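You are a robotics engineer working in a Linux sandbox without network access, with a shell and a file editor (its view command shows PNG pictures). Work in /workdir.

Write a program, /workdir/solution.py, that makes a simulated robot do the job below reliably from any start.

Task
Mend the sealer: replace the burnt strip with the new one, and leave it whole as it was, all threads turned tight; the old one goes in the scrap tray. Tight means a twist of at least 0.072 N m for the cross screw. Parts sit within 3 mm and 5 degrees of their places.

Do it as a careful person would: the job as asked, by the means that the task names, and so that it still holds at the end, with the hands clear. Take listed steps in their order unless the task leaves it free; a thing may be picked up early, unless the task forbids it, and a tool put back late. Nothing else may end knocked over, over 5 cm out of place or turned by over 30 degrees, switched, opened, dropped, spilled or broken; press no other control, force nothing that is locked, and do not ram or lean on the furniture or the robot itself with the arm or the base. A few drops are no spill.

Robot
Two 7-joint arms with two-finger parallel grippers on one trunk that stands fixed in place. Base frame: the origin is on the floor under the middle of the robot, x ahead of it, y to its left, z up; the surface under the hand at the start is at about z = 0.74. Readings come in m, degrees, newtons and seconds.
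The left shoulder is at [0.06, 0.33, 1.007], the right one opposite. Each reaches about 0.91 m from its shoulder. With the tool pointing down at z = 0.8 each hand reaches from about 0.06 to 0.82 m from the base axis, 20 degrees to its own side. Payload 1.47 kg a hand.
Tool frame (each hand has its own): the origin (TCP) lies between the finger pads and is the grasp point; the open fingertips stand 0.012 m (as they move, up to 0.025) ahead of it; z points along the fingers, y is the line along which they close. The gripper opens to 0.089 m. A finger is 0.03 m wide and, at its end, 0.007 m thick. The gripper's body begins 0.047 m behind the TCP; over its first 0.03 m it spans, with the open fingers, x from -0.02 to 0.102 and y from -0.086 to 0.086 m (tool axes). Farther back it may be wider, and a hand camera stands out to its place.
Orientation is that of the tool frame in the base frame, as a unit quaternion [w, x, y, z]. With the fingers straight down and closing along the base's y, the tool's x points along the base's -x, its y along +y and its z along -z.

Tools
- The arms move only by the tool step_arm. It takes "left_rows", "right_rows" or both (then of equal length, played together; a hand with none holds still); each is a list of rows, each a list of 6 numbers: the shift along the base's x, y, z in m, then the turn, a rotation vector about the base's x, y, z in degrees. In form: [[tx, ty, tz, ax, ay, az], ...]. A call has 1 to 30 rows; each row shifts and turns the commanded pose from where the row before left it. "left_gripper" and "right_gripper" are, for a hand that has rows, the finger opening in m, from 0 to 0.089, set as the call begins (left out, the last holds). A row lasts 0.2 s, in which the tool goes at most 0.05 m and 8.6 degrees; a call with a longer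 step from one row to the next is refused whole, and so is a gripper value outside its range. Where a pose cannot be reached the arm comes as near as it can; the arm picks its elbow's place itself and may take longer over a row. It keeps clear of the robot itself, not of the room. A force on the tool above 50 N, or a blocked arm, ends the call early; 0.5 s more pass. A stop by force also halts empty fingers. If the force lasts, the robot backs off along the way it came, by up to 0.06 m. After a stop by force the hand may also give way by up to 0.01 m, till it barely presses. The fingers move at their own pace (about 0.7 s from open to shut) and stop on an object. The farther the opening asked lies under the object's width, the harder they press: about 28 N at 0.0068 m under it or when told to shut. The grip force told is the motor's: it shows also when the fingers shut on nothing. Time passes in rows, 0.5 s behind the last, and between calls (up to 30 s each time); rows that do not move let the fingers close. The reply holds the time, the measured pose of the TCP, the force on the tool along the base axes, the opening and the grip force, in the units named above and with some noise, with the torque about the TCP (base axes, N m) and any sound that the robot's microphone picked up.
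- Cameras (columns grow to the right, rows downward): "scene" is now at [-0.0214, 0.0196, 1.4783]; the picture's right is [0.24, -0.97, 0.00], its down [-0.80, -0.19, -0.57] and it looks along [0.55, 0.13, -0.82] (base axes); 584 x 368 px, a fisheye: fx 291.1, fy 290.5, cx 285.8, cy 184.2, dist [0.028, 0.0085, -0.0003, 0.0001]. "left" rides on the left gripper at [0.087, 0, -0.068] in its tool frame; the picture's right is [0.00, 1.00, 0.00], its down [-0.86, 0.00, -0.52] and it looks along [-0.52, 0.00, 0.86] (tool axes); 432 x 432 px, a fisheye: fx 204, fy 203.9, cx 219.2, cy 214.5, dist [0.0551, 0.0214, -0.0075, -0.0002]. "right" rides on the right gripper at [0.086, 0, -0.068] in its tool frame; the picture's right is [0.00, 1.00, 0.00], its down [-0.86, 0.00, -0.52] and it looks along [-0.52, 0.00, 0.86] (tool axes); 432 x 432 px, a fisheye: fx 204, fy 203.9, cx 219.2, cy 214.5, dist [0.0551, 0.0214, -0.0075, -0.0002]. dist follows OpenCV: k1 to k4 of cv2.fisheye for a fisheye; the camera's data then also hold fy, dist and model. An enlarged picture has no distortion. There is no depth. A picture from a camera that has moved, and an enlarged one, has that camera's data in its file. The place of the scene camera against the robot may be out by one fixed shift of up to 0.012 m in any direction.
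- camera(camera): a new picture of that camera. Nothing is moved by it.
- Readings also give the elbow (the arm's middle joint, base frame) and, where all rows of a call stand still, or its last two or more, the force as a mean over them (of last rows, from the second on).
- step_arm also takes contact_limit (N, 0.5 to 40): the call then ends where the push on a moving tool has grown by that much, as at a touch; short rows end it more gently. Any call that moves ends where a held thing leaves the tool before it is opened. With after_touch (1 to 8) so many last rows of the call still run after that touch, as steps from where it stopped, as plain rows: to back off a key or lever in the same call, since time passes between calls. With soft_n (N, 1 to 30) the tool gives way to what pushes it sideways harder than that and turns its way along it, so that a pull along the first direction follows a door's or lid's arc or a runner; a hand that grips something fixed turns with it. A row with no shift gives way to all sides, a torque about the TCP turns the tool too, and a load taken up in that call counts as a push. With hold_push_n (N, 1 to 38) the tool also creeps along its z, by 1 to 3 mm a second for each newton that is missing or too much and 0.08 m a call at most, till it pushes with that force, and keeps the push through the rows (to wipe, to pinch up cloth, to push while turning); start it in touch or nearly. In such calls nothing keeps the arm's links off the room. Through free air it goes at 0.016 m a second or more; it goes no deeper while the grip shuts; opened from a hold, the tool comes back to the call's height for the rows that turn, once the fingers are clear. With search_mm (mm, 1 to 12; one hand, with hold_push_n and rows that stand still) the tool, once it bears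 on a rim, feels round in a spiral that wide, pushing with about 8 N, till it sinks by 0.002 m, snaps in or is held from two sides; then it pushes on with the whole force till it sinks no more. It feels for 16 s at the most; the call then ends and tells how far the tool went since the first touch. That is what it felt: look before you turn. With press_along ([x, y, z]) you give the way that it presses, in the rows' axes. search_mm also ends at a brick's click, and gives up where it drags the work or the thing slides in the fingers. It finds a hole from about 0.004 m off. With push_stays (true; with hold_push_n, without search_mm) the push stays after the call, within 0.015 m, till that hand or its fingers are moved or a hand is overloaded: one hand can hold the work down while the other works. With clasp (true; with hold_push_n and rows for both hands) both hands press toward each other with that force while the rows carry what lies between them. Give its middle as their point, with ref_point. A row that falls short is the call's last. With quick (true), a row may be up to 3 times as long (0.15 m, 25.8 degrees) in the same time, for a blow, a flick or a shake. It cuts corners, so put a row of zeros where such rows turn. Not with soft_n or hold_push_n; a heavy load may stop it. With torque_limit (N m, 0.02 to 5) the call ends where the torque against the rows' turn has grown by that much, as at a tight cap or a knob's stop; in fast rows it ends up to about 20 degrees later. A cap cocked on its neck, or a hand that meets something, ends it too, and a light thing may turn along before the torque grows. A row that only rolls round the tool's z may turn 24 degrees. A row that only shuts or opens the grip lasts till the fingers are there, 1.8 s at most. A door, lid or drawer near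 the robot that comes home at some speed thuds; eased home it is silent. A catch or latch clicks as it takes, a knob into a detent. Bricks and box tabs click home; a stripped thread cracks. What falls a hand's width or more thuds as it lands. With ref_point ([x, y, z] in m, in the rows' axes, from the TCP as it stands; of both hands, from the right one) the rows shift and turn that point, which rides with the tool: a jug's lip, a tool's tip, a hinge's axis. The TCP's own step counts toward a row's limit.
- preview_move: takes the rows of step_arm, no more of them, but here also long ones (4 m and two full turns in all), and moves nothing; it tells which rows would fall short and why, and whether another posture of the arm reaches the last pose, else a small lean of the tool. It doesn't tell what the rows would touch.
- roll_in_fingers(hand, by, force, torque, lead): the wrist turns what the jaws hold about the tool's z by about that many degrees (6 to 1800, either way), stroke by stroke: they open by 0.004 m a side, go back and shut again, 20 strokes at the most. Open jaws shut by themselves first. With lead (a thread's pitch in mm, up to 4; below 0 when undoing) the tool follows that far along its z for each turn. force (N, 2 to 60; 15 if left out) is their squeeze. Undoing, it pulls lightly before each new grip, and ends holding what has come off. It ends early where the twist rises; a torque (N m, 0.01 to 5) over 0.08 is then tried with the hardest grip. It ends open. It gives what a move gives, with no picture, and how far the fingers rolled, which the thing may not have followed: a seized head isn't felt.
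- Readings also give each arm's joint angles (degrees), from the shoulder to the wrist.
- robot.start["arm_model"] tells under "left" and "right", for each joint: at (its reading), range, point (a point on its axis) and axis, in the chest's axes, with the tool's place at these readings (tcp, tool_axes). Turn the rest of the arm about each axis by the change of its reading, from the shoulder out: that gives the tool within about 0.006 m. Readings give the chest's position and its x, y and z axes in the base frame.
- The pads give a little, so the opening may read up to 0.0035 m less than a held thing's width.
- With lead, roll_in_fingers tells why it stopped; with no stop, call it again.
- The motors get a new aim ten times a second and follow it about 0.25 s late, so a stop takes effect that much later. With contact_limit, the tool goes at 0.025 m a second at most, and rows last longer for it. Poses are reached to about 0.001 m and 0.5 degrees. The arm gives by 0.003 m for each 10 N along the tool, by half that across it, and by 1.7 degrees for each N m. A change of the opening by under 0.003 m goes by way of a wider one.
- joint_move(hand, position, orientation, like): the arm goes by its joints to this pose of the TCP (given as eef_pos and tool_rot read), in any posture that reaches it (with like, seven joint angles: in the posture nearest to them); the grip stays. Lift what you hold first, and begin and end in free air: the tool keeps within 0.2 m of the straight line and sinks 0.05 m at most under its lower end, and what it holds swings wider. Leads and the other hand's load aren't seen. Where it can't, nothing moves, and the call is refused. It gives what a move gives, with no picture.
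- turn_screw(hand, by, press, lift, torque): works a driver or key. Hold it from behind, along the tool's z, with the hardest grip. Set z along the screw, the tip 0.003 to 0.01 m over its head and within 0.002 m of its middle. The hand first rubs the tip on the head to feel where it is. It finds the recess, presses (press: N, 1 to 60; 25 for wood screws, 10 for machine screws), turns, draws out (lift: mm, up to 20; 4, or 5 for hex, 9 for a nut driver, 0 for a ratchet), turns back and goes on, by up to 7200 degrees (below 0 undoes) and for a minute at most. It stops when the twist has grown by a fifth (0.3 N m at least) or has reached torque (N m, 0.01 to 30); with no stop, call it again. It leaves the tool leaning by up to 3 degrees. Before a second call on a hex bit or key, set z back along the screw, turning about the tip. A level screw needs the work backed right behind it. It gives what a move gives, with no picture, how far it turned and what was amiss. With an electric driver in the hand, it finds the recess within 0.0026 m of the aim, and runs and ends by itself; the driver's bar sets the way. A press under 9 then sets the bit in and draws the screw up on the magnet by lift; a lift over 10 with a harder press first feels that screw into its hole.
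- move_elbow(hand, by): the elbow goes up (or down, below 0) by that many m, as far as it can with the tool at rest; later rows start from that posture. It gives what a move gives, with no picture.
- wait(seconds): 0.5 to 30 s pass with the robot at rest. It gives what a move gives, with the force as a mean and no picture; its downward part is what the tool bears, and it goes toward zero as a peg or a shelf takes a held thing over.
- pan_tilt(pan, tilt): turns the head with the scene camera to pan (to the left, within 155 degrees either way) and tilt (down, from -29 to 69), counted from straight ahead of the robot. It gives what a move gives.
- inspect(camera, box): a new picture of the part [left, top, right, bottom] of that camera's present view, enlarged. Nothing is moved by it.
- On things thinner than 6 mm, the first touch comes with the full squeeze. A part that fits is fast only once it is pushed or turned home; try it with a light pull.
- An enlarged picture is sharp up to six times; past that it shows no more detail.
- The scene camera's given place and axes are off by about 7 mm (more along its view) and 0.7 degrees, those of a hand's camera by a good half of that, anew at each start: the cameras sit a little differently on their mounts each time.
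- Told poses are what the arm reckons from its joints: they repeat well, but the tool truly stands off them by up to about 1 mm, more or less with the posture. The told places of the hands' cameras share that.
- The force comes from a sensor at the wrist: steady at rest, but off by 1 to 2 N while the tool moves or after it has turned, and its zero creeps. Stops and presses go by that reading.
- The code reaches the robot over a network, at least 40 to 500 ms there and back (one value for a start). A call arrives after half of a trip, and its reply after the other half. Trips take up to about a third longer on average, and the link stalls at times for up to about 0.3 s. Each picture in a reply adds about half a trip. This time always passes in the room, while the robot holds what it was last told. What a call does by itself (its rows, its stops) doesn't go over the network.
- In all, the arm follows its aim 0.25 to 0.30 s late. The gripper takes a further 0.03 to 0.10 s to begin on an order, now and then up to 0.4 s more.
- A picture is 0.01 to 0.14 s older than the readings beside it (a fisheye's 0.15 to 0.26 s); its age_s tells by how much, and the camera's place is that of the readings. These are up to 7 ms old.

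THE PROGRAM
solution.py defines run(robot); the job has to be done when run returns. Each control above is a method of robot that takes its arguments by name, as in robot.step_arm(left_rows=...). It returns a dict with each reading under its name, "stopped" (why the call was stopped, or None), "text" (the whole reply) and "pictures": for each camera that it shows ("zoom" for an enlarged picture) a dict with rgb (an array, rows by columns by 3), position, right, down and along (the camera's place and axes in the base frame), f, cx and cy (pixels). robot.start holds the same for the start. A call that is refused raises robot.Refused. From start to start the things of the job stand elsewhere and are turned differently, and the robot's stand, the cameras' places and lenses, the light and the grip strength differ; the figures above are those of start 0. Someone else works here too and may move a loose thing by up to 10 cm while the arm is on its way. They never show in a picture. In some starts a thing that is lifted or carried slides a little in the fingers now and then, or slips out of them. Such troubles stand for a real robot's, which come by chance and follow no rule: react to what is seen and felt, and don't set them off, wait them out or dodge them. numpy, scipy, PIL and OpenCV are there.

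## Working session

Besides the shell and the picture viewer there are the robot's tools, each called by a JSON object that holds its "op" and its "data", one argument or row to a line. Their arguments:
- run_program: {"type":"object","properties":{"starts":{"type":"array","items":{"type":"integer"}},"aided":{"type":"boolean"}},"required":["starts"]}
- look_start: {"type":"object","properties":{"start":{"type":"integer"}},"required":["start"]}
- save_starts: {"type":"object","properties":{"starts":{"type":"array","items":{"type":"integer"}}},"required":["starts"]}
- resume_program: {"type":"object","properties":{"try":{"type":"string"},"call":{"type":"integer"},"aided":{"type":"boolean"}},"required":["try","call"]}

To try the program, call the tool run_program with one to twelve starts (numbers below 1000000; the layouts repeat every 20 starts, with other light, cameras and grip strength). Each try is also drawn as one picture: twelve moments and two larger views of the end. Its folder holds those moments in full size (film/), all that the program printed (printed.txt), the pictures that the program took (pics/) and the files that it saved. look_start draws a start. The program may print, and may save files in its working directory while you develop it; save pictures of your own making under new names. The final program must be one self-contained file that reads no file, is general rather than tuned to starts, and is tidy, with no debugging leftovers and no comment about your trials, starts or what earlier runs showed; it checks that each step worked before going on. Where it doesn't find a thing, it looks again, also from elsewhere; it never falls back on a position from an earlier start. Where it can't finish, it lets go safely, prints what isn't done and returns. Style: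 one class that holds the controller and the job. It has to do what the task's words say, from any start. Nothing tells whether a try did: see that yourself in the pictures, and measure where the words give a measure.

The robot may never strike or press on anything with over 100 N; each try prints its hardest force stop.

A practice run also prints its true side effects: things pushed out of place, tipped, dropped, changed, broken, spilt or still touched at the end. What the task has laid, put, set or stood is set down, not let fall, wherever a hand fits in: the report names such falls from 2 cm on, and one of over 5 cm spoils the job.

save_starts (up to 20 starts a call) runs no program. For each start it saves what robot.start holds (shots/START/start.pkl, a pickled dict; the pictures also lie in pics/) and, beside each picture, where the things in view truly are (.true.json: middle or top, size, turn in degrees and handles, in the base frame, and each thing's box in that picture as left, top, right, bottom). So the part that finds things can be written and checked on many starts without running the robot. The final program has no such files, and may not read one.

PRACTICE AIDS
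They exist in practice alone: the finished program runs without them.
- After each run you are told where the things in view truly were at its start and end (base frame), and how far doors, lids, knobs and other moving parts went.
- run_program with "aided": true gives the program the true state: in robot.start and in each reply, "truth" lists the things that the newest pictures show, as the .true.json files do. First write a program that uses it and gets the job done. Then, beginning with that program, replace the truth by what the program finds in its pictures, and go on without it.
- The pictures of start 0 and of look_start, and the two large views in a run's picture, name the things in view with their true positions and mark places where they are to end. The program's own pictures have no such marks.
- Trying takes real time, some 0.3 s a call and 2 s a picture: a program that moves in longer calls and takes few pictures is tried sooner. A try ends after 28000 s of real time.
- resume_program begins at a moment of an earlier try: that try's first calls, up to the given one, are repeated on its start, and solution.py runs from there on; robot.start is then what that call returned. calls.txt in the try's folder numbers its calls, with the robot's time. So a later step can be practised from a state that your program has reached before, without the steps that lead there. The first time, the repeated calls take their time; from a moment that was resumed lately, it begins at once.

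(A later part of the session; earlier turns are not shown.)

```bash
cd /workdir && cat vis.py
```

```text
import cv2
import numpy as np
from scipy.spatial.transform import Rotation

MM = 0.001


# ---------------------------------------------------------------- poses (4 x 4 matrices)

def shift(x=0.0, y=0.0, z=0.0):
    pose = np.eye(4)
    pose[:3, 3] = x, y, z
    return pose


def turn(x=0.0, y=0.0, z=0.0):
    """A turn by a rotation vector in degrees."""
    pose = np.eye(4)
    pose[:3, :3] = Rotation.from_rotvec([x, y, z], degrees=True).as_matrix()
    return pose


def inv(pose):
    back = np.eye(4)
    back[:3, :3] = pose[:3, :3].T
    back[:3, 3] = -pose[:3, :3].T @ pose[:3, 3]
    return back


def nudge(pose, by):
    """The pose shifted (mm) and turned (degrees) in its own axes."""
    return pose @ shift(*np.multiply(by[:3], MM)) @ turn(*by[3:])


def raised(pose, by):
    return shift(z=by) @ pose


def apply(pose, points):
    return np.asarray(points, float) @ pose[:3, :3].T + pose[:3, 3]


def rotvec(pose):
    return Rotation.from_matrix(pose[:3, :3]).as_rotvec(degrees=True)


def apart(pose, other):
    """Where the other pose lies in the first one's axes, in mm and degrees."""
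    step = inv(pose) @ other
    return np.r_[step[:3, 3] / MM, rotvec(step)]


def unit(v):
    return v / np.maximum(np.linalg.norm(v, axis=-1, keepdims=True), 1e-12)


def dot(a, b):
    return (a * b).sum(-1, keepdims=True)


def heading(pose):
    """How far the pose is turned about the vertical, in degrees, going by its y axis."""
    return np.degrees(np.arctan2(-pose[0, 1], pose[1, 1]))


# ---------------------------------------------------------------- shapes (sizes in mm)
# A shape is a list of solids, which hide what lies behind them, and a table of points on its edges.
# A row of the table holds: the point, the edge's direction, the normals of the two faces that meet
# there, the edge's rounding, +-1 for the two flanks of a turned part, such a flank's slope, and how
# far (mm) the true edge may lie off.

EYE = np.eye(3)
SLACK = 0.12


def edge(start, end, first, second, rounding=0.0, flank=0, slope=0.0):
    start, end = np.array(start, float), np.array(end, float)
    length = np.linalg.norm(end - start)
    count = int(np.clip(length / 1.5, 3, 12 + length / 8))
    steps = (np.arange(count) + 1.0) / (count + 1)
    rows = np.tile(np.r_[start * MM, unit(end - start), first, second, rounding * MM, flank, slope, SLACK], (count, 1))
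    rows[:, :3] += np.outer(steps, end - start) * MM
    rows[:, 12] += steps * length * slope * MM
    return rows


def rim(middle, axis, radius, first, second):
    """A round edge; its faces' normals are given as (along the axis, outward)."""
    angles = np.linspace(0, 2 * np.pi, int(np.clip(6 * radius, 20, 40)), endpoint=False)
    out = np.outer(np.cos(angles), EYE[(axis + 1) % 3]) + np.outer(np.sin(angles), EYE[(axis + 2) % 3])
    faces = [along * EYE[axis] + outward * out for along, outward in (first, second)]
    return np.hstack([np.add(middle, out * radius) * MM, np.cross(EYE[axis], out), *faces,
                      np.tile((0, 0, 0, SLACK), (len(out), 1))])


def block(x, y, z, rounding=0.0, without=""):
    """A box; 'without' names faces or edges that do not show, such as "z-" or "x+y-"."""
    span, edges = np.array([x, y, z], float), []
    for a in range(3):
        b, c = sorted({0, 1, 2} - {a})
        for i, j in ((0, 0), (0, 1), (1, 0), (1, 1)):
            names = "xyz"[b] + "-+"[i], "xyz"[c] + "-+"[j]
            if not {names[0], names[1], names[0] + names[1]} & set(without.split()):
                first, second = (2 * i - 1) * EYE[b], (2 * j - 1) * EYE[c]
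                corner = span[b, i] * EYE[b] + span[c, j] * EYE[c] - rounding * (first + second)
                edges.append(edge(corner + (span[a, 0] + rounding) * EYE[a],
                                  corner + (span[a, 1] - rounding) * EYE[a], first, second, rounding))
    return [((span + 0.3 * rounding * np.array([1, -1])) * MM, None)], edges


def lathe(axis, middle, profile, rims=(), flanks=None):
    """A turned part: (place along the axis, radius) pairs, and which corners and stretches show."""
    profile = np.array(profile, float)
    places = np.add(middle, np.outer(profile[:, 0], EYE[axis]))
    steps = np.diff(profile, axis=0)
    normals = np.vstack([(-1, 0), unit(steps[:, ::-1] * (-1, 1)), (1, 0)])
    solids, edges = [], [rim(places[i], axis, profile[i, 1], normals[i], normals[i + 1]) for i in rims]
    for i in np.flatnonzero(steps[:, 0] > 0):
        across = profile[i:i + 2, 1].min() * (1 - EYE[axis])
        solids.append((np.array([places[i] - across, places[i + 1] + across]).T * MM, axis))
        if flanks is None or i in flanks:
            edges += [edge(*places[i:i + 2], np.zeros(3), np.zeros(3), profile[i, 1], side, steps[i, 1] / steps[i, 0])
                      for side in (-1, 1)]
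    return solids, edges


def hole(middle, axis, radius, side):
    return [], [rim(middle, axis, radius, (side, 0), (side, 0))]


def line(start, end, face=(0, 0, 1)):
    return [], [edge(start, end, face, face)]


def bulk(x, y, z):
    """A box that only hides things."""
    return [(np.array([x, y, z], float) * MM, None)], []


def roughly(slack, piece):
    for rows in piece[1]:
        rows[:, -1] = slack
    return piece


def shape(*pieces):
    edges = [rows for piece in pieces for rows in piece[1]]
    return {"solids": [solid for piece in pieces for solid in piece[0]],
            "edges": np.vstack(edges) if edges else np.zeros((0, 16))}


def hidden(points, eye, solids, margin):
    """Which of the points are hidden from the eye by solids that have grown by the margin."""
    rays = eye - points
    rays[np.abs(rays) < 1e-9] = 1e-9
    result = np.zeros(len(points), bool)
    for span, axis in solids:
        low, high = (span[:, 0] - margin - points) / rays, (span[:, 1] + margin - points) / rays
        enter, leave = np.minimum(low, high).max(1), np.maximum(low, high).min(1)
        if axis is not None:
            flat = 1 - EYE[axis]
            p, d = (points - span.mean(1)) * flat, rays * flat
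            radius = (span[axis - 1, 1] - span[axis - 1, 0]) / 2 + margin
            a, b = (d * d).sum(1), (p * d).sum(1)
            root = np.sqrt(np.maximum(b * b - a * ((p * p).sum(1) - radius ** 2), 0))
            enter, leave = np.maximum(enter, (-b - root) / a), np.minimum(leave, (-b + root) / a)
        result |= np.maximum(enter, 0) < np.minimum(leave, 1)
    return result


def filling(form):
    """Points that fill a shape's solids."""
    ticks = [[np.linspace(low, high, min(int((high - low) / 0.008) + 2, 10)) for low, high in span]
             for span, _ in form["solids"]]
    return np.vstack([np.stack(np.meshgrid(*axes), -1).reshape(-1, 3) for axes in ticks])


def touches(points, form, margin):
    spans = np.array([span for span, _ in form["solids"]])
    low, high = spans[..., 0] - margin, spans[..., 1] + margin
    points = points[((points > low.min(0)) & (points < high.max(0))).all(1), None]
    return bool(((points > low) & (points < high)).all(2).any())


def contour(rows, eye):
    """Where rows of an edge table lie and run as seen from the eye, and whether they face it."""
    base, along, first, second, rounding, flank, slope, _ = np.split(rows, [3, 6, 9, 12, 13, 14, 15], axis=1)
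    sight = unit(eye - base)
    faces = (dot(sight, first) > 0.03).astype(int) + (dot(sight, second) > 0.03)
    across, bisector = unit(np.cross(along, sight)), unit(first + second)
    toward = np.cross(across, along)
    lean = np.clip(slope * dot(sight, along) / np.maximum(dot(sight, toward), 1e-6), -1, 1)
    side = np.where(flank != 0, flank, np.sign(dot(across, bisector)))
    out = np.where(faces == 2, bisector, side * across * np.sqrt(1 - lean ** 2) + toward * lean)
    shows = ((flank != 0) & (np.abs(lean) < 0.9)) | (faces == 1) | ((faces == 2) & (rounding < 1.1 * MM))
    return base + rounding * out, unit(along + slope * out), shows[:, 0]


def outline(form, eye):
    """The edge points of a shape that show from the eye (in its axes): places, directions and slack."""
    points, directions, shows = contour(form["edges"], eye)
    shows &= ~hidden(points, eye, form["solids"], -0.3 * MM)
    return points[shows], directions[shows], form["edges"][shows, -1]


# ---------------------------------------------------------------- pictures

SURE, PASSABLE = 0.72, 0.5


def project(view, points):
    """Pixels of points that are given in the camera's axes."""
    lens, depth = view["lens"], points[..., 2:]
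    if lens.get("model") != "fisheye":
        return points[..., :2] / np.maximum(depth, 1e-3) * lens["f"] + (lens["cx"], lens["cy"])
    off = np.linalg.norm(points[..., :2], axis=-1, keepdims=True)
    angle = np.arctan2(off, depth)
    bent = angle * np.polyval([*lens["dist"][::-1], 1], angle ** 2)
    return points[..., :2] * bent / np.maximum(off, 1e-9) * (lens["f"], lens["fy"]) + (lens["cx"], lens["cy"])


def sample(image, pixels):
    grid = pixels.reshape(-1, pixels.shape[-2], 2).astype(np.float32)
    values = cv2.remap(image, grid, None, cv2.INTER_LINEAR, borderMode=cv2.BORDER_REPLICATE)
    return values.reshape(*pixels.shape[:-1], -1)


def inside(view, pixels, margin=3):
    rows, columns = view["image"].shape[:2]
    result = (pixels > margin).all(-1) & (pixels < (columns - 1 - margin, rows - 1 - margin)).all(-1)
    if view["lens"].get("model") == "fisheye":
        middle = view["lens"]["cx"], view["lens"]["cy"]
        result &= np.linalg.norm(pixels - middle, axis=-1) < 1.1 * view["lens"]["f"]
    return result


def make_view(picture):
    told = np.eye(4)
    told[:3, :3] = Rotation.from_matrix(np.array([picture[k] for k in ("right", "down", "along")]).T).as_matrix()
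    told[:3, 3] = picture["position"]
    image = cv2.GaussianBlur(np.asarray(picture["rgb"], np.float32), (0, 0), 0.8)
    return {"told": told, "image": image, "lens": {k: v for k, v in picture.items() if k != "rgb"}}


def expected_edges(view, form, seen, covers):
    """Where a shape's edges should show: points, pixels, normals, pixels per mm and slack.

    'seen' is the shape's pose in the camera's axes; 'covers' lists (shape, such a pose, margin).
    """
    points, along, slack = outline(form, inv(seen)[:3, 3])
    near = apply(seen, points)
    pixels = project(view, near)
    keep = inside(view, pixels) & (near[:, 2] > 0.01)
    for other, pose, margin in covers:
        back = inv(pose)
        keep &= ~hidden(apply(back, near), back[:3, 3], other["solids"], margin)
    points, near, pixels = points[keep], near[keep], pixels[keep]
    along = along[keep] @ seen[:3, :3].T
    normals = unit(project(view, near + 1e-4 * along) - pixels)[:, ::-1] * (1, -1)
    moved = project(view, near + 1e-4 * unit(np.cross(along, near))) - pixels
    return points, pixels, normals, np.abs((moved * normals).sum(1)) * 10, slack[keep]


def find_edges(view, pixels, normals, reach):
    """For each pixel: how far along its normal the likeliest edge within reach lies, and how clear it is."""
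    steps = np.arange(-np.ceil(reach.max()) - 2, np.ceil(reach.max()) + 2.1, 0.5)
    tangents = normals[:, ::-1] * (1, -1)
    profile = sum(sample(view["image"], (pixels + k * tangents)[:, None] + steps[:, None] * normals[:, None])
                  for k in (-1.5, 0, 1.5)) / 3
    slope = np.linalg.norm(profile[:, 4:] - profile[:, :-4], axis=2) / 2
    slope *= 150 / (profile[:, 2:-2].mean(2) + 50)
    left, middle, right, steps = slope[:, :-2], slope[:, 1:-1], slope[:, 2:], steps[3:-3]
    peak = (middle >= left) & (middle > right) & (np.abs(steps) <= reach[:, None])
    merit = peak * np.sqrt(middle) * np.exp(-(steps / reach[:, None]) ** 2)
    best = np.arange(len(pixels)), merit.argmax(1)
    bend = np.minimum(left[best] - 2 * middle[best] + right[best], -1e-6)
    offsets = steps[best[1]] + np.clip(0.25 * (left[best] - right[best]) / bend, -0.25, 0.25)
    strength = middle[best] * peak[best]
    return offsets, strength ** 2 / (strength ** 2 + 4.0 ** 2)


def adjust(terms, doubt, reaches=(2.5, 1.5, 1.0, 0.6, 0.4), start=0):
    """Finds the numbers for which shapes best match the edges in pictures.

    A term is (view, shape, place, covers); place(numbers) is the shape's pose in the camera's axes.
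    'doubt' tells how far each number may lie from zero. Returns the numbers and a mark from 0 to 1:
    the share of edge points found where they should be, for the number that is borne out worst.
    """
    doubt = np.array(doubt, float)
    free, numbers = np.flatnonzero(doubt > 0), np.zeros(len(doubt)) + start
    for reach in reaches:
        slopes, gaps, clear, widths = [], [], [], []
        for view, form, place, covers in terms:
            points, pixels, normals, scale, slack = expected_edges(view, form, place(numbers), covers)
            if len(points) < 3:
                continue
            width = np.maximum(np.maximum(reach, 3 * slack) * scale, 1.5 + reach)
            offsets, clearness = find_edges(view, pixels, normals, width)
            moved = [project(view, apply(place(numbers + 0.01 * np.eye(len(doubt))[k]), points)) for k in free]
            noise = np.hypot(0.4, slack * scale)
            slopes.append(((np.array(moved) - pixels) * normals).sum(2).T / 0.01 / noise[:, None])
            gaps.append(offsets / noise)
            widths.append(width / noise)
            clear.append(clearness)
        if sum(map(len, gaps)) < 15:
            return numbers, 0.0
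        slopes, gaps, clear, widths = map(np.concatenate, (slopes, gaps, clear, widths))
        step = np.zeros(len(free))
        for _ in range(6):
            weights = 0.2 * clear / (1 + ((gaps - slopes @ step) / (0.4 * widths)) ** 2) ** 2
            normal = slopes.T @ (slopes * weights[:, None]) + np.diag(doubt[free] ** -2.0)
            step = np.linalg.solve(normal, slopes.T @ (weights * gaps) - numbers[free] / doubt[free] ** 2)
        numbers[free] += step
    found = (clear > 0.3) & (np.abs(gaps - slopes @ step) < 2.0)
    bearing = (slopes * doubt[free])[:, free < 6] ** 2
    return numbers, float(((found @ bearing + 2 * found.mean()) / (bearing.sum(0) + 2)).min())


def grain(image):
    """Per pixel, the doubled direction of the edge there, as a vector of length 0 to 1."""
    level = 150 / (image.mean(2, keepdims=True) + 50) / 8
    gx, gy = (cv2.Sobel(image, cv2.CV_32F, dx, 1 - dx) * level for dx in (1, 0))
    total = (gx * gx + gy * gy).sum(2) + 6.0 ** 2
    return np.dstack([(gx * gx - gy * gy).sum(2) / total, 2 * (gx * gy).sum(2) / total])


def scan(terms, span):
    """Tries a grid of nudges up to the span and gives the best few that differ.

    A term is (view, shape, its pose in the camera's axes, covers).
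    """
    corners = terms[0][1]["edges"][:, None, :3] / MM
    levers = np.r_[1, 1, 1, np.radians(np.linalg.norm(np.cross(corners, EYE), axis=2).max(0)) / 2]
    step = 0.6
    while np.prod(2 * np.round(span * levers / step) + 1) > 12000:
        step *= 1.1
    ticks = [np.arange(-count, count + 1) * step / lever for count, lever in zip(np.round(span * levers / step), levers)]
    shifts, turns = (np.stack(np.meshgrid(*axes), -1).reshape(-1, 3) for axes in (ticks[:3], ticks[3:]))
    scores = np.zeros((len(turns), len(shifts)))
    for view, form, seen, covers in terms:
        points, _, normals, scale, _ = expected_edges(view, form, seen, covers)
        if len(points) < 3:
            continue
        field = cv2.GaussianBlur(grain(view["image"]), (0, 0), 0.3 + 0.4 * step * np.median(scale))
        every = slice(None, None, 1 + len(points) // 150)
        points, (nx, ny) = points[every], normals[every].T
        for score, spin in zip(scores, turns):
            pixels = project(view, apply(seen, apply(turn(*spin), points) + shifts[:, None] * MM))
            found = sample(field, pixels)
            score += ((found[..., 0] * (nx * nx - ny * ny) + found[..., 1] * 2 * nx * ny) * inside(view, pixels)).sum(1)
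    nudges = np.hstack([np.tile(shifts, (len(turns), 1)), np.repeat(turns, len(shifts), 0)])
    scores, best = scores.ravel(), []
    for _ in range(3):
        best.append(nudges[scores.argmax()])
        scores[np.linalg.norm((nudges - best[-1]) * levers, axis=1) < 2.5 * step] = -np.inf
    return best


def best_nudge(terms, doubt, span=None):
    """The step (a pose, in the shape's axes) after which a shape matches best, and its mark; terms as for scan."""
    def refine(step):
        numbers, mark = adjust([(view, form, partial(nudge, seen @ step), covers)
                                for view, form, seen, covers in terms], doubt)
        return nudge(step, numbers), mark

    best, middle = refine(np.eye(4)), np.eye(4)
    for share in (1, 0.5) if span is not None and terms else ():
        if best[1] >= SURE:
            break
        nudges = scan([(view, form, seen @ middle, covers) for view, form, seen, covers in terms], np.multiply(span, share))
        best = max(best, *(refine(nudge(middle, by)) for by in nudges), key=lambda result: result[1])
        middle = best[0]
    return best


def tint(image, white):
    """Redness, yellowness and brightness, measured against the board's colour."""
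    r, g, b = np.moveaxis(image / white + 0.03, -1, 0)
    return np.stack([(r - g) / (r + g), (g - b) / (g + b), 0.25 * np.log((r + g + b) / 3)], -1)


def stencil(paint, angle, cell):
    """For patches of paint turned by an angle: a filter for each colour, and one for their edges."""
    border = 2.5 * cell
    half = int(max(np.hypot(x + border, max(-low, high) + border) for _, x, low, high in paint) / cell) + 1
    rows, columns = np.mgrid[-half:half + 1, -half:half + 1] * cell
    cos, sin = np.cos(np.radians(angle)), np.sin(np.radians(angle))
    across, along = cos * columns + sin * rows, cos * rows - sin * columns
    outside, edges = {}, 0
    for colour, x, low, high in paint:
        sides, ends = np.abs(across) - x, np.maximum(low - along, along - high)
        outside[colour] = np.minimum(outside.get(colour, np.inf), np.maximum(sides, ends))
        edges = edges + np.where(sides > ends, 1, -2) * np.maximum(1 - np.abs(np.maximum(sides, ends)) / cell, 0)
    filters = {}
    for colour in set(outside) & set(COLOURS):
        within, around = outside[colour] <= 0, (outside[colour] > 0.7 * cell) & (outside[colour] < border)
        filters[colour] = (within / within.sum() - 0.7 * around / around.sum()).astype(np.float32)
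    edges = edges / np.abs(edges).sum()
    return filters, [(edges * weight).astype(np.float32) for weight in (cos * cos - sin * sin, 2 * cos * sin)]


def sightings(view, paint, level, area, cell, covers):
    """The likeliest places (score, x, y, angle) of a painted thing within an area of the level's xy plane."""
    ticks = [np.arange(low + 3, high - 3, cell) * MM for low, high in area]
    grid = np.stack(np.meshgrid(*ticks, [0.0]), -1)[:, :, 0]
    near = apply(inv(view["pose"]) @ level, grid)
    pixels = project(view, near)
    free = inside(view, pixels) & (near[..., 2] > 0.02)
    if free.sum() < 100:
        return []
    crop = tuple(slice(index.min(), index.max() + 1) for index in np.nonzero(free))
    grid, near, free = grid[crop], near[crop], free[crop]
    image = sample(view["image"], pixels[crop])
    light = image[free].sum(1)
    white = image[free][light >= np.percentile(light, 75)].mean(0)
    for other, pose, margin in covers:
        back = inv(pose)
        free[free] = ~hidden(apply(back, near[free]), back[:3, 3], other["solids"], margin)
    tints, edges = tint(image, white), grain(image) * free[..., None]
    likeness = {colour: (free * np.exp(-(((tints - COLOURS[colour]) / 0.2) ** 2).sum(-1))).astype(np.float32)
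                for colour, *_ in paint if colour in COLOURS}
    length = max(max(-low, high) for _, _, low, high in paint)
    best, angles = np.full(free.shape, -1.0), np.zeros(free.shape)
    for angle in np.linspace(-180, 180, int(np.clip(3 * length / cell, 12, 150)), endpoint=False):
        filters, edge_filters = stencil(paint, angle, cell)
        score = sum(cv2.filter2D(edges[..., k], -1, edge_filters[k], borderType=cv2.BORDER_CONSTANT) for k in (0, 1))
        for colour, weights in filters.items():
            score += 2 / len(filters) * cv2.filter2D(likeness[colour], -1, weights, borderType=cv2.BORDER_CONSTANT)
        angles[score > best], best = angle, np.maximum(best, score)
    found = []
    for _ in range(4):
        peak = np.unravel_index(best.argmax(), best.shape)
        found.append((best[peak], *grid[peak][:2], angles[peak]))
        best[np.linalg.norm(grid - grid[peak], axis=-1) < max(0.012, 0.4 * length * MM)] = -1
    return found
```

```bash
cd /workdir && cat parts.py
```

```text
# ---------------------------------------------------------------- the things (sizes in mm)
# A thing's y axis runs along it and its z axis points up. The sealer's own axes lie in the middle of
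# its deck, y toward the hinge; the arm, the cover and the strips share them when they are in place.

COLOURS = {"blue": (-0.33, -0.27, -0.15), "black": (0.0, 0.0, -0.3), "red": (0.58, 0.0, -0.2),
           "orange": (0.19, 0.22, -0.09), "brown": (0.08, 0.05, -0.19), "wood": (0.12, 0.2, -0.13)}
BOTH = (-1, 1)
SCREW_HOLES = (-118, 118)
BOARD = ((-200, 330), (-470, 410))


def kind(pieces, lies=(), spots=(), paint=(), top=0, grip=None):
    """One kind of thing.

    lies: its poses on a level surface, the usual one first; spots: (x, y, z, size) of what is worth a close
    look; paint: (colour, half width, from y, to y) as it looks from above, at the height 'top';
    grip: (width, how far the fingers stand toward the camera, z of their tips, the camera's side
    along y, or 0 where both ends are alike).
    """
    return SimpleNamespace(form=shape(*pieces), lies=lies, spots=spots, paint=paint, top=top, grip=grip)


def either_way(pose):
    return [pose, turn(z=180) @ pose]


def strip(colour):
    return kind([block((-8, 8), (-100, 100), (0, 8), 0.3), *(hole((0, 92 * s, 8), 2, 2.7, 1) for s in BOTH),
                 block((-1.5, 1.5), (-86.3, 86.3), (7, 8), 0, "z- x+y+ x+y- x-y+ x-y-")],
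                [np.eye(4), shift(z=8 * MM)], [(0, 88 * s, 8, 60) for s in BOTH],
                [(colour, 8, -100, 100), ("line", 1.5, -86, 86)], 8, (16, 0, 1.5, 0))


def screw(outward):
    """The fingers grip a screw off their middle, to keep clear of the cover's shoulder."""
    profile = [(-12, 2), (-11.5, 2.5), (0, 2.5), (0, 4.5), (2.9, 4.5), (4, 3.6)]
    return kind([lathe(2, (0, 0, 0), profile, [1, 3, 4, 5], [1, 3])], [np.eye(4)], [(0, 0, -2, 38)],
                [("line", 4.5, 0, 4), ("line", 2.5, -12, 0)], 4, (9, outward, 0.8, 1))


HOLDER = kind([lathe(2, (0, 0, 0), [(-16, 10), (0, 10)], [0, 1]), hole((0, 0, 0), 2, 4, 1)],
              [shift(z=16 * MM)], [(0, 0, 0, 45)], [("wood", 9.5, -9.5, 9.5)], 11)
BODY = [roughly(0.4, block((-42, 42), (-170, 170), (-59, -14), 5)),
        roughly(0.2, block((-34, 34), (-166, 166), (-14, 0), 0, "z-")),
        *(roughly(0.18, block((14 * s, 19 * s)[::s], (139, 165), (0, 44), 0.5, "z- x+y+ x-y+")) for s in BOTH),
        roughly(0.18, block((-19, 19), (163.4, 168.8), (0, 36.4), 0.5, "z- x+y- x-y-")),
        block((-14, 14), (141.2, 163.4), (0, 20.1), 0.5, "x- x+ y+"),
        *(hole((19 * s, 152, 32), 0, 3.6, s) for s in BOTH), *(hole((0, y, 0), 2, 2.6, 1) for y in SCREW_HOLES),
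        *(lathe(2, (0, 92 * s, 0), [(0, 1.9), (5, 1.9), (7.1, 1)], [2], [0]) for s in BOTH),
        roughly(0.18, lathe(2, (0, -150, 0), [(0, 7), (20, 7)], [1]))]
ARM = [roughly(0.18, block((-13, 13), (141, 164.5), (20.5, 43), 0.4, "y-")),
       roughly(0.2, block((-12.9, 12.9), (-169.4, 141), (19.5, 44), 2.6, "y+")),
       roughly(0.35, block((-17, 17), (-166.5, -77.7), (44, 58.5), 5.5)),
       *(hole((13 * s, 152, 32), 0, 3.3, s) for s in BOTH)]
KINDS = {
    "sealer": kind([*BODY, *ARM, bulk((-14, 14), (-129, 129), (0, 12)), bulk((-38, -20), (143, 161), (23, 41))],
                   either_way(shift(z=62 * MM)), [(0, 135, 20, 130), (0, -120, 20, 150)], [("blue", 50, -170, 170)], 50),
    "body": kind(BODY, [shift(z=62 * MM)], [(0, 140, 20, 100), (0, -135, 0, 110)]),
    "arm": kind(ARM, [shift(z=-16 * MM)], [(0, 145, 43, 70), (0, -90, 52, 70), (0, -160, 52, 70)],
                [("blue", 15, -78, 163), ("black", 17, -168, -78)], 28, (25.8, 20, 24, -1)),
    "pin": kind(
        [lathe(1, (0, 0, 0), [(-17.3, 6.9), (-15.3, 9), (0, 9), (0, 3), (42.5, 3), (45, 1.2)], [0, 2], [1, 3, 4])],
        [shift(z=9 * MM)], [(0, 12, 0, 75)], [("red", 9, -17, 0), ("line", 3, 0, 44)], 11, (18, 17.5, -6.5, -1)),
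    "cover": kind(
        [block((-14, 14), (-104, 104), (0, 11.8), 0, "z- y+ y-"),
         *(block((-14, 14), (104 * s, 107.2 * s)[::s], (0, 12), 0, "z-") for s in BOTH),
         *(block((-14, 14), (107.2 * s, 128.8 * s)[::s], (0, 3), 0, "z-") for s in BOTH),
         *(hole((0, y, 3), 2, 3.3, 1) for y in SCREW_HOLES)],
        [np.eye(4)], [(0, 112 * s, 5, 65) for s in BOTH], [("orange", 14, -104, 104)], 12, (28, 12, 2.5, 0)),
    "burnt strip": strip("brown"),
    "new strip": strip("white"),
    "right screw": screw(-5.5),
    "left screw": screw(5.5),
    "driver": kind(
        [roughly(0.6, lathe(1, (0, 0, 0), [(-53, 8), (-46, 15), (-36.4, 16.1), (-5, 16.1), (10, 15.3), (24.9, 12.3),
                                           (31, 12.3), (42, 12.9), (47, 12), (50.5, 7)], [2, 5], [2, 3, 4, 6, 7])),
         roughly(0.22, lathe(1, (0, 0, 0), [(50.5, 3), (136.7, 3), (149.4, 2.9), (153, 0.4)], [1]))],
        [shift(z=15.2 * MM) @ turn(x=-3.8)], [(0, 15, 0, 110), (0, 135, 0, 55)],
        [("black", 16, -36, 25), ("orange", 12, 25, 50), ("orange", 15, -52, -36), ("line", 3, 50, 150)], 17,
        (30.5, 28, -10, 1)),
    "right holder": HOLDER,
    "left holder": HOLDER,
    "tray": kind(
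        [*(roughly(0.6, line((42.5 * s, -112, 0), (42.5 * s, 112, 0))) for s in BOTH),
         *(roughly(0.6, line((-30, 125 * s, 0), (30, 125 * s, 0))) for s in BOTH), bulk((-42, 42), (-124, 124), (-20, -16)),
         *(bulk((39 * s, 42 * s)[::s], (-124, 124), (-20, 0)) for s in BOTH),
         *(bulk((-42, 42), (121 * s, 124 * s)[::s], (-20, 0)) for s in BOTH)],
        [shift(z=20 * MM)], [(0, 0, 0, 290)], [("red", 42, -125, 125)], 15),
    "leaflet": kind([bulk((0, 60), (-210, 210), (0, 295))]),
    "rests": kind([bulk((-150, -110), (y - 5, y + 5), (-62, -54)) for y in (210, 330)]),
}

# Where the parts belong, in the sealer's axes.
PLACES = {"arm": np.eye(4), "cover": np.eye(4), "burnt strip": np.eye(4), "new strip": np.eye(4),
          "pin": shift(-20.5 * MM, 152 * MM, 32 * MM) @ turn(z=-90),
          "right screw": shift(0, SCREW_HOLES[0] * MM, 3 * MM), "left screw": shift(0, SCREW_HOLES[1] * MM, 3 * MM)}
THREAD = 5 * MM


def fingertips(opening):
    """How far (mm) the fingertips stand ahead of the TCP; the fingers swing on links."""
    return np.sqrt(55 ** 2 - (opening / 2 - 9) ** 2) - 29.9


def gripper(opening, camera=False):
    half, tip = opening / 2, fingertips(opening)
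    pieces = [bulk((-27, 27), (-50, 50), (-170, -47))]
    for s in BOTH:
        for x, inner, outer, z in ((14.6, 0, 7, (-45, 0)), (12, 3, 12, (-45, -14)), (16, 3, 25, (-70, -42))):
            pieces.append(bulk((-x, x), ((half + inner) * s, (half + outer) * s)[::s], np.add(z, tip)))
        pieces.append(bulk((-16, 16), ((half / 2 + 8) * s, (half + 42) * s)[::s], (-75, tip - 58)))
    if camera:
        pieces += [bulk((27, 104), (-25, 25), (-110, -50)), bulk((-45, 45), (-45, 45), (-260, -100))]
    return shape(*pieces)


def finger_edges(opening):
    """The outline of the fingers' ends, as their own camera sees it."""
    half, tip = opening / 2, fingertips(opening)
    return shape(*(piece for s in BOTH for piece in (
        line((-9, (half - 0.1) * s, tip - 2.8), (9, (half - 0.1) * s, tip - 2.8), (0, -s, 0)),
        line((-13.4, (half - 0.1) * s, tip - 30), (-13.4, (half - 0.1) * s, tip - 8), (0, -s, 0)),
        line((15, (half + 6.85) * s, tip - 13), (15, (half + 6.85) * s, tip - 5), (1, 0, 0)),
        line((13.9, (half + 2.8) * s, tip - 1), (13.9, (half + 6.6) * s, tip - 1), (1, 0, 0)))))
```

```bash
cd /workdir && sed -n 1,380p job.py
```

```text
# ---------------------------------------------------------------- the job

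BOARD_TOP = 0.752
SIDE = {"left": 1, "right": -1}
OTHER = {"left": "right", "right": "left"}
DOWN = turn(y=180)
POSTURE = [62, -60, -28, 120, -30, 110, -58]
TWIST = 0.12
TRIES = 5

# How far a thing may lie from where it is believed to be: mm and degrees, in its own axes.
AT_REST = np.array([4, 4, 0.7, 0, 0, 3])
ROUGH = np.array([10, 10, 10, 0.7, 0.7, 3])
STEADY = np.array([0.7, 0.7, 0.4, 0, 0, 0.1])
IN_FINGERS = np.array([3, 0.3, 2, 0.4, 2, 0.4])

# The driver: where the hands meet over the sealer, and the left hand's grip on it from behind.
MEETING = shift(0, -0.02, 1.04) @ turn(z=180) @ turn(x=-45)
FROM_BEHIND = shift(y=-24 * MM) @ turn(x=-90)
BIT = shift(y=152.5 * MM)


class Job:
    """Holds the controller and does the job. A step that goes wrong raises RuntimeError and is tried anew."""

    def __init__(self, robot):
        self.robot = robot
        self.things = {name: SimpleNamespace(name=name, kind=model, pose=None, hand=None, grip=None, last=None)
                       for name, model in KINDS.items()}
        self.reading, self.tool = {}, {}
        self.note(robot.start)
        self.aim = dict(self.tool)
        self.cameras = {name: make_view(picture) for name, picture in robot.start["pictures"].items()}
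        self.mount = {hand: inv(self.tool[hand]) @ self.cameras[hand]["told"] for hand in SIDE}
        self.shoulder = {hand: np.add(robot.start["chest position"], robot.start["arm_model"][hand]["point"][0])
                         for hand in SIDE}
        self.correction = {}
        self.driver_home = None

    def steps(self):
        return [("find the sealer and the tools", self.survey),
                ("pull the hinge pin", lambda: self.take_off("left", "pin", (-20, 275, -90))),
                ("lift off the arm", lambda: self.take_off("left", "arm", (-105, 0, 0))),
                ("lay the new strip ready", self.lay_ready),
                ("undo the right screw", lambda: self.undo("right screw")),
                ("undo the left screw", lambda: self.undo("left screw")),
                ("stand the right screw in its holder", lambda: self.stow("right screw", "right holder")),
                ("stand the left screw in its holder", lambda: self.stow("left screw", "left holder")),
                ("lift off the cover", lambda: self.take_off("right", "cover", (92, 0, 0))),
                ("lay the burnt strip in the scrap tray", self.scrap),
                ("set the new strip on its pegs", lambda: self.install("right", "new strip")),
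                ("set the cover on", lambda: self.install("right", "cover")),
                ("set the left screw in", lambda: self.install("right", "left screw")),
                ("set the right screw in", lambda: self.install("right", "right screw")),
                ("tighten the left screw", lambda: self.tighten("left screw")),
                ("tighten the right screw", lambda: self.tighten("right screw")),
                ("put the driver back", self.put_driver_back),
                ("set the arm in its fork", lambda: self.install("left", "arm")),
                ("push the hinge pin in", lambda: self.install("left", "pin")),
                ("clear the hands", self.clear_hands)]

    def run(self):
        steps = self.steps()
        for number, (title, step) in enumerate(steps):
            trouble = self.attempt(title, step)
            if trouble:
                self.let_go()
                print(f"Gave up: {trouble}. Not done: {'; '.join(title for title, _ in steps[number:])}.")
                return
        print("The sealer is mended.")

    def attempt(self, title, step):
        """Tries a step a few times; gives the last trouble, or None once it has worked."""
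        trouble = None
        for _ in range(TRIES):
            try:
                if trouble:
                    self.recover()
                step()
                return None
            except RuntimeError as error:
                trouble = str(error)
                print(f"Trying to {title}: {trouble}.")
        return trouble

    # ------------------------------------------------------------ the controller

    def call(self, control, **arguments):
        try:
            reply = getattr(self.robot, control)(**arguments)
        except self.robot.Refused as refusal:
            raise RuntimeError(f"{control} was refused ({refusal})") from refusal
        self.note(reply)
        return reply

    def note(self, reply):
        """Takes in the readings, and notices a thing that has left the fingers."""
        self.reading.update({key: value for key, value in reply.items() if key != "pictures"})
        for hand in SIDE:
            if hand + "_eef_pos" in reply:
                pose = shift(*reply[hand + "_eef_pos"])
                pose[:3, :3] = Rotation.from_quat(np.roll(reply[hand + "_tool_rot"], -1)).as_matrix()
                self.set_tool(hand, pose)
                thing = self.held(hand)
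                if thing and self.opening(hand) < 0.45 * thing.kind.grip[0]:
                    self.lose(thing)

    def set_tool(self, hand, pose):
        self.tool[hand] = pose
        thing = self.held(hand)
        if thing:
            thing.pose = pose @ inv(thing.grip)

    def held(self, hand):
        return next((thing for thing in self.things.values() if thing.hand == hand), None)

    def lose(self, thing):
        thing.last, thing.pose, thing.hand = thing.pose, None, None

    def opening(self, hand):
        return self.reading[hand + "_opening"] / MM

    def act(self, side, control, **arguments):
        """A call that moves one hand; it must not cost the hand what it holds."""
        thing = self.held(side)
        reply = self.call(control, **arguments)
        if reply["stopped"] or control != "step_arm":
            self.aim[side] = self.tool[side]
        if thing and thing.hand != side:
            raise RuntimeError(f"the {thing.name} slipped out of the fingers")
        return reply

    def set_fingers(self, hand, opening):
        self.act(hand, "step_arm", **{hand + "_rows": [[0.0] * 6], hand + "_gripper": min(opening, 89) * MM})

    def wrist_angle(self, hand, goal, spin):
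        """About where the wrist's last joint ends up if the tool gets to the goal by that turn."""
        now, then = (np.degrees(np.arctan2(*(pose[:3, 3] - self.shoulder[hand])[1::-1])) for pose in (self.aim[hand], goal))
        return self.reading[hand + "_joint angles"][6] + SIDE[hand] * (spin[2] - (then - now))

    def spin(self, hand, goal):
        """The turn to the goal: the long way round where the wrist cannot go the short one."""
        short = rotvec(goal @ inv(self.aim[hand]))
        long = short - 360 * unit(short)
        ends = [abs(self.wrist_angle(hand, goal, way)) for way in (short, long)]
        return long if ends[0] > max(170, ends[1]) and abs(short[2]) > 0.9 * np.linalg.norm(short) > 20 else short

    def glide(self, hand, goal, pace=0.03, touch=None):
        """A straight move by rows of 'pace' m. With 'touch' (N) it tells whether a touch has ended it.

        Rows count from the commanded pose, which the tool follows in small jumps; so that pose is tracked.
        """
        way, spin = goal[:3, 3] - self.aim[hand][:3, 3], self.spin(hand, goal)
        count = int(max(np.linalg.norm(way) / pace, np.linalg.norm(spin) / min(400 * pace, 7))) + 1
        row = [float(value) for value in np.r_[way, spin] / count]
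        options = {"contact_limit": touch} if touch else {}
        for done in range(0, count, 30):
            stop = self.act(hand, "step_arm", **{hand + "_rows": [row] * min(30, count - done)}, **options)["stopped"]
            if stop and touch and "force" in stop:
                return True
            if stop:
                raise RuntimeError(f"the {hand} arm stopped ({stop})")
        miss = apart(goal, self.tool[hand])
        if np.linalg.norm(miss[:3]) > 6 or np.linalg.norm(miss[3:]) > 4:
            self.aim[hand] = self.tool[hand]
            raise RuntimeError(f"the {hand} arm fell short of its aim")
        self.aim[hand] = nudge(goal, 0.25 * miss)
        return False

    def rise(self, hand, by):
        if self.glide(hand, raised(self.aim[hand], by), 0.004, touch=10):
            raise RuntimeError(f"the {hand} hand is held down")

    def bumps(self, points, margin, but=()):
        return any(touches(apply(inv(thing.pose), points), thing.kind.form, margin) for thing in self.things.values()
                   if thing.pose is not None and thing.name not in but)

    def travel(self, hand, goal):
        """Goes to the goal: up, across at the least height that clears everything, and down."""
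        start, thing = self.aim[hand], self.held(hand)
        points = filling(gripper(self.opening(hand), camera=True))
        if thing:
            points = np.vstack([points, apply(inv(thing.grip), filling(thing.kind.form))])
        way, spin = goal[:3, 3] - start[:3, 3], self.spin(hand, goal)
        if np.linalg.norm(way[:2]) > 0.004 or np.linalg.norm(spin) > 3:
            height = max(start[2, 3], goal[2, 3])
            for share in np.linspace(0, 1, 3 + int(np.linalg.norm(way) / 0.02 + np.linalg.norm(spin) / 8)):
                pose = turn(*spin * share) @ start
                pose[:3, 3] = *(start[:2, 3] + way[:2] * share), height
                while height < 1.15 and self.bumps(apply(pose, points), 0.012, [thing.name] if thing else []):
                    pose[2, 3] = height = height + 0.01
            if height > start[2, 3] + 0.002:
                self.glide(hand, raised(start, height - start[2, 3]))
            self.glide(hand, raised(goal, height - goal[2, 3]))
        if np.abs(apart(self.aim[hand], goal)).max() > 0.7:
            self.glide(hand, goal, 0.02)

    def relax(self, hand, goal):
        """Travels to a goal in free air, and there brings the elbow back out if it has wandered."""
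        self.travel(hand, goal)
        if not 20 < self.reading[hand + "_joint angles"][0] < 100:
            like = list(POSTURE)
            like[6] += float((SIDE[hand] * heading(goal) + 90) % 360 - 180)
            quaternion = np.roll(Rotation.from_matrix(goal[:3, :3]).as_quat(), 1).tolist()
            self.act(hand, "joint_move", hand=hand, position=goal[:3, 3].tolist(), orientation=quaternion, like=like)

    def stand_by(self, hand):
        """Takes a hand out of the way; the driver stays over the board."""
        if self.held(hand):
            self.travel(hand, self.on_board(-60, 350 * SIDE[hand], 90 * SIDE[hand], 240) @ DOWN)
        else:
            self.relax(hand, shift(0.33, 0.5 * SIDE[hand], 1.05) @ turn(z=90 * SIDE[hand]) @ DOWN)

    def reaches(self, hand, pose):
        span = apply(pose, (0, 0, -0.27)) - self.shoulder[hand]
        return np.hypot(*span[:2]) > 0.195 and np.hypot(np.hypot(*span[:2]), max(span[2], 0.2)) < 0.72

    def on_board(self, x, y, angle=0.0, z=0.0):
        """A pose on the board, from mm and degrees in the sealer's axes."""
        return self.things["body"].pose @ shift(x * MM, y * MM, (z - 62) * MM) @ turn(z=angle)

    # ------------------------------------------------------------ seeing

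    def camera_pose(self, camera):
        told = self.tool[camera] @ self.mount[camera] if camera in SIDE else self.cameras[camera]["told"]
        return nudge(told, self.correction.get(camera, np.zeros(6)))

    def snap(self, camera, point=None, size=None):
        """A picture: the whole view, or an enlarged one of 'size' m round a point (None if out of view)."""
        if point is None:
            view = self.cameras[camera] = make_view(self.call("camera", camera=camera)["pictures"][camera])
        else:
            whole, near = self.cameras[camera], apply(inv(self.camera_pose(camera)), point)
            middle, (rows, columns) = project(whole, near), whole["image"].shape[:2]
            if near[2] < 0.02 or not inside(whole, middle, 8):
                return None
            half = np.clip(whole["lens"]["f"] * size / 2 / np.linalg.norm(near), 30, 0.33 * rows)
            middle = np.clip(middle, half, (columns - half, rows - half))
            box = [int(value) for value in np.r_[middle - half, middle + half]]
            view = make_view(self.call("inspect", camera=camera, box=box)["pictures"]["zoom"])
        if camera in SIDE:
            self.set_tool(camera, view["told"] @ inv(self.mount[camera]))
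        view["pose"] = self.camera_pose(camera)
        view["hands"] = [(gripper(self.opening(hand), hand != camera), self.tool[hand]) for hand in SIDE]
        return view

    def covers(self, view, but, margin=0.0):
        """What may hide a thing in a view: the hands and the other things."""
        others = [(thing.kind.form, thing.pose, margin - 0.3 * MM) for thing in self.things.values()
                  if thing.pose is not None and thing is not but]
        hands = [(form, pose, margin + 0.3 * MM) for form, pose in view["hands"]]
        return [(form, inv(view["pose"]) @ pose, grown) for form, pose, grown in hands + others]

    def look(self, camera, *things):
        """Enlarged pictures of the things' telling spots, and the whole view if a thing is long."""
        views = [self.snap(camera)] if any(len(thing.kind.spots) > 1 for thing in things) else []
        palm = inv(self.tool[camera]) if camera in SIDE else None
        for thing in things:
            for *spot, size in thing.kind.spots:
                point = apply(thing.pose, np.multiply(spot, MM))
                if palm is None or not hidden(apply(palm, [point]), self.mount[camera][:3, 3], gripper(89)["solids"][:1], 0)[0]:
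                    views.append(self.snap(camera, point, size * MM))
        return [view for view in views if view]

    def match(self, thing, views, doubt, span=None):
        """The pose near the believed one in which a thing best matches the views, and its mark."""
        terms = [(view, thing.kind.form, inv(view["pose"]) @ thing.pose, self.covers(view, thing)) for view in views]
        by, mark = best_nudge(terms, doubt, span)
        return thing.pose @ by, mark

    def measure(self, thing, views, doubt=AT_REST, span=(15, 15, 0, 0, 0, 6)):
        """Brings a thing's pose up to date; tells whether it was seen."""
        pose, mark = self.match(thing, views, doubt, span)
        if mark >= PASSABLE:
            thing.pose = pose
            if thing.hand:
                thing.grip = inv(pose) @ self.tool[thing.hand]
        return mark >= PASSABLE

    def measure_held(self, thing, views):
        axes = np.round(np.abs(thing.grip[:3, :3]))
        doubt, span = ((np.reshape(sizes, (2, 3)) @ axes.T).ravel() for sizes in (IN_FINGERS, (12, 0, 9, 2, 10, 0)))
        if not self.measure(thing, views, doubt, span):
            raise RuntimeError(f"the {thing.name} cannot be made out in the fingers")

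    def spot(self, thing, camera, views):
        """Looks for a thing all over some views, then closely at the likeliest places."""
        model, known = thing.kind, self.things["body"].pose is not None
        board, area = (self.on_board(0, 0), BOARD) if known else (shift(z=BOARD_TOP), ((200, 850), (-500, 500)))
        level = raised(board, model.top * MM)
        cell = np.clip(min(half for _, half, _, _ in model.paint) / 6, 1.5, 4)
        size = 2.5 * max(max(-low, high) for _, _, low, high in model.paint) + 50
        found = sorted((one for view in views if view for one in
                        sightings(view, model.paint, level, area, cell, self.covers(view, thing, 0.005))), reverse=True)
        best = None, PASSABLE
        for score, x, y, angle in found[:6]:
            if score < max(0.5, 0.6 * found[0][0]):
                break
            close = self.snap(camera, apply(level, (x, y, 0)), size * MM)
            for lie in model.lies if close else ():
                thing.pose = board @ shift(x, y) @ turn(z=angle) @ lie
                result = self.match(thing, [close], AT_REST if camera in self.correction else ROUGH,
                                    (10 * cell, 6 * cell, 0, 0, 0, 5))
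                best = max(best, result, key=lambda pair: pair[1])
            if best[1] > SURE:
                break
        thing.pose = best[0]
        return thing.pose is not None

    def viewpoints(self, thing):
        """Goes from one place to look from to the next; yields the camera and its views."""
        for hand in SIDE:
            self.stand_by(hand)
        near = [] if thing.last is None else [thing.last[:3, 3]]
        for point in near:
            yield "scene", [self.snap("scene", point, 0.4)]
        yield "scene", [self.snap("scene", (0.45, y, BOARD_TOP), 0.62) for y in (0.02, -0.23, 0.27)]
        for x, y, *_ in near + [(0.36, 0.3), (0.36, -0.25), (0.4, 0.03), (0.55, -0.2)]:
            for hand in sorted(SIDE, key=lambda side: -SIDE[side] * y):
                goal = shift(x, y, BOARD_TOP + 0.24) @ turn(z=90 * SIDE[hand]) @ DOWN
                if self.reaches(hand, goal) and not self.held(hand):
                    self.travel(hand, goal)
                    yield hand, [self.snap(hand)]
                    self.stand_by(hand)

    def search(self, thing):
        if thing.pose is not None:
            self.lose(thing)
        if not any(self.spot(thing, camera, views) for camera, views in self.viewpoints(thing)):
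            raise RuntimeError(f"the {thing.name} is nowhere to be seen")

    def survey(self):
        sealer, body = self.things["sealer"], self.things["body"]
        for thing in self.things.values():
            thing.pose = None
        self.call("pan_tilt", pan=0, tilt=56)
        self.snap("scene")
        self.search(sealer)
        body.pose = shift(*sealer.pose[:2, 3], BOARD_TOP) @ turn(z=heading(sealer.pose)) @ body.kind.lies[0]
        for name in set(PLACES) - {"new strip"}:
            self.things[name].pose = body.pose @ PLACES[name]
        self.move_body(body.pose)
        sealer.pose = None
        self.prepare("left")
        self.stand_by("left")
        self.calibrate_head()
        for name in ("tray", "driver", "new strip", "left holder", "right holder"):
            self.search(self.things[name])

    def move_body(self, pose):
        """Corrects the sealer's pose; what is on it or fixed beside it follows."""
        body = self.things["body"]
        for name, place in PLACES.items():
            thing = self.things[name]
            if thing.pose is not None and not thing.hand and np.abs(apart(body.pose @ place, thing.pose)).max() < 7:
                thing.pose = pose @ inv(body.pose) @ thing.pose
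        body.pose = self.things["rests"].pose = pose
        self.things["leaflet"].pose = self.on_board(136, 170) @ turn(y=25)

    def measure_body(self, views):
        pose, mark = self.match(self.things["body"], views, STEADY)
        if mark >= PASSABLE:
            self.move_body(pose)
        return mark >= PASSABLE

    def calibrate_head(self):
        sealer, true = self.things["sealer"], self.things["body"].pose
        sealer.pose = true
        views = self.look("scene", sealer)
        terms = [(view, sealer.kind.form, inv(view["pose"]) @ true, []) for view in views]
        by, mark = best_nudge(terms, ROUGH, (25, 25, 15, 0, 0, 0))
        sealer.pose = None
        if mark >= PASSABLE:
            self.correction["scene"] = apart(self.cameras["scene"]["told"], true @ inv(true @ by) @ self.camera_pose("scene"))

    def calibrate(self, hand):
        """Finds how a hand's camera truly sits, from its fingers and from the sealer seen from three sides."""
        body, side, mount = self.things["body"], SIDE[hand], self.mount[hand]
```

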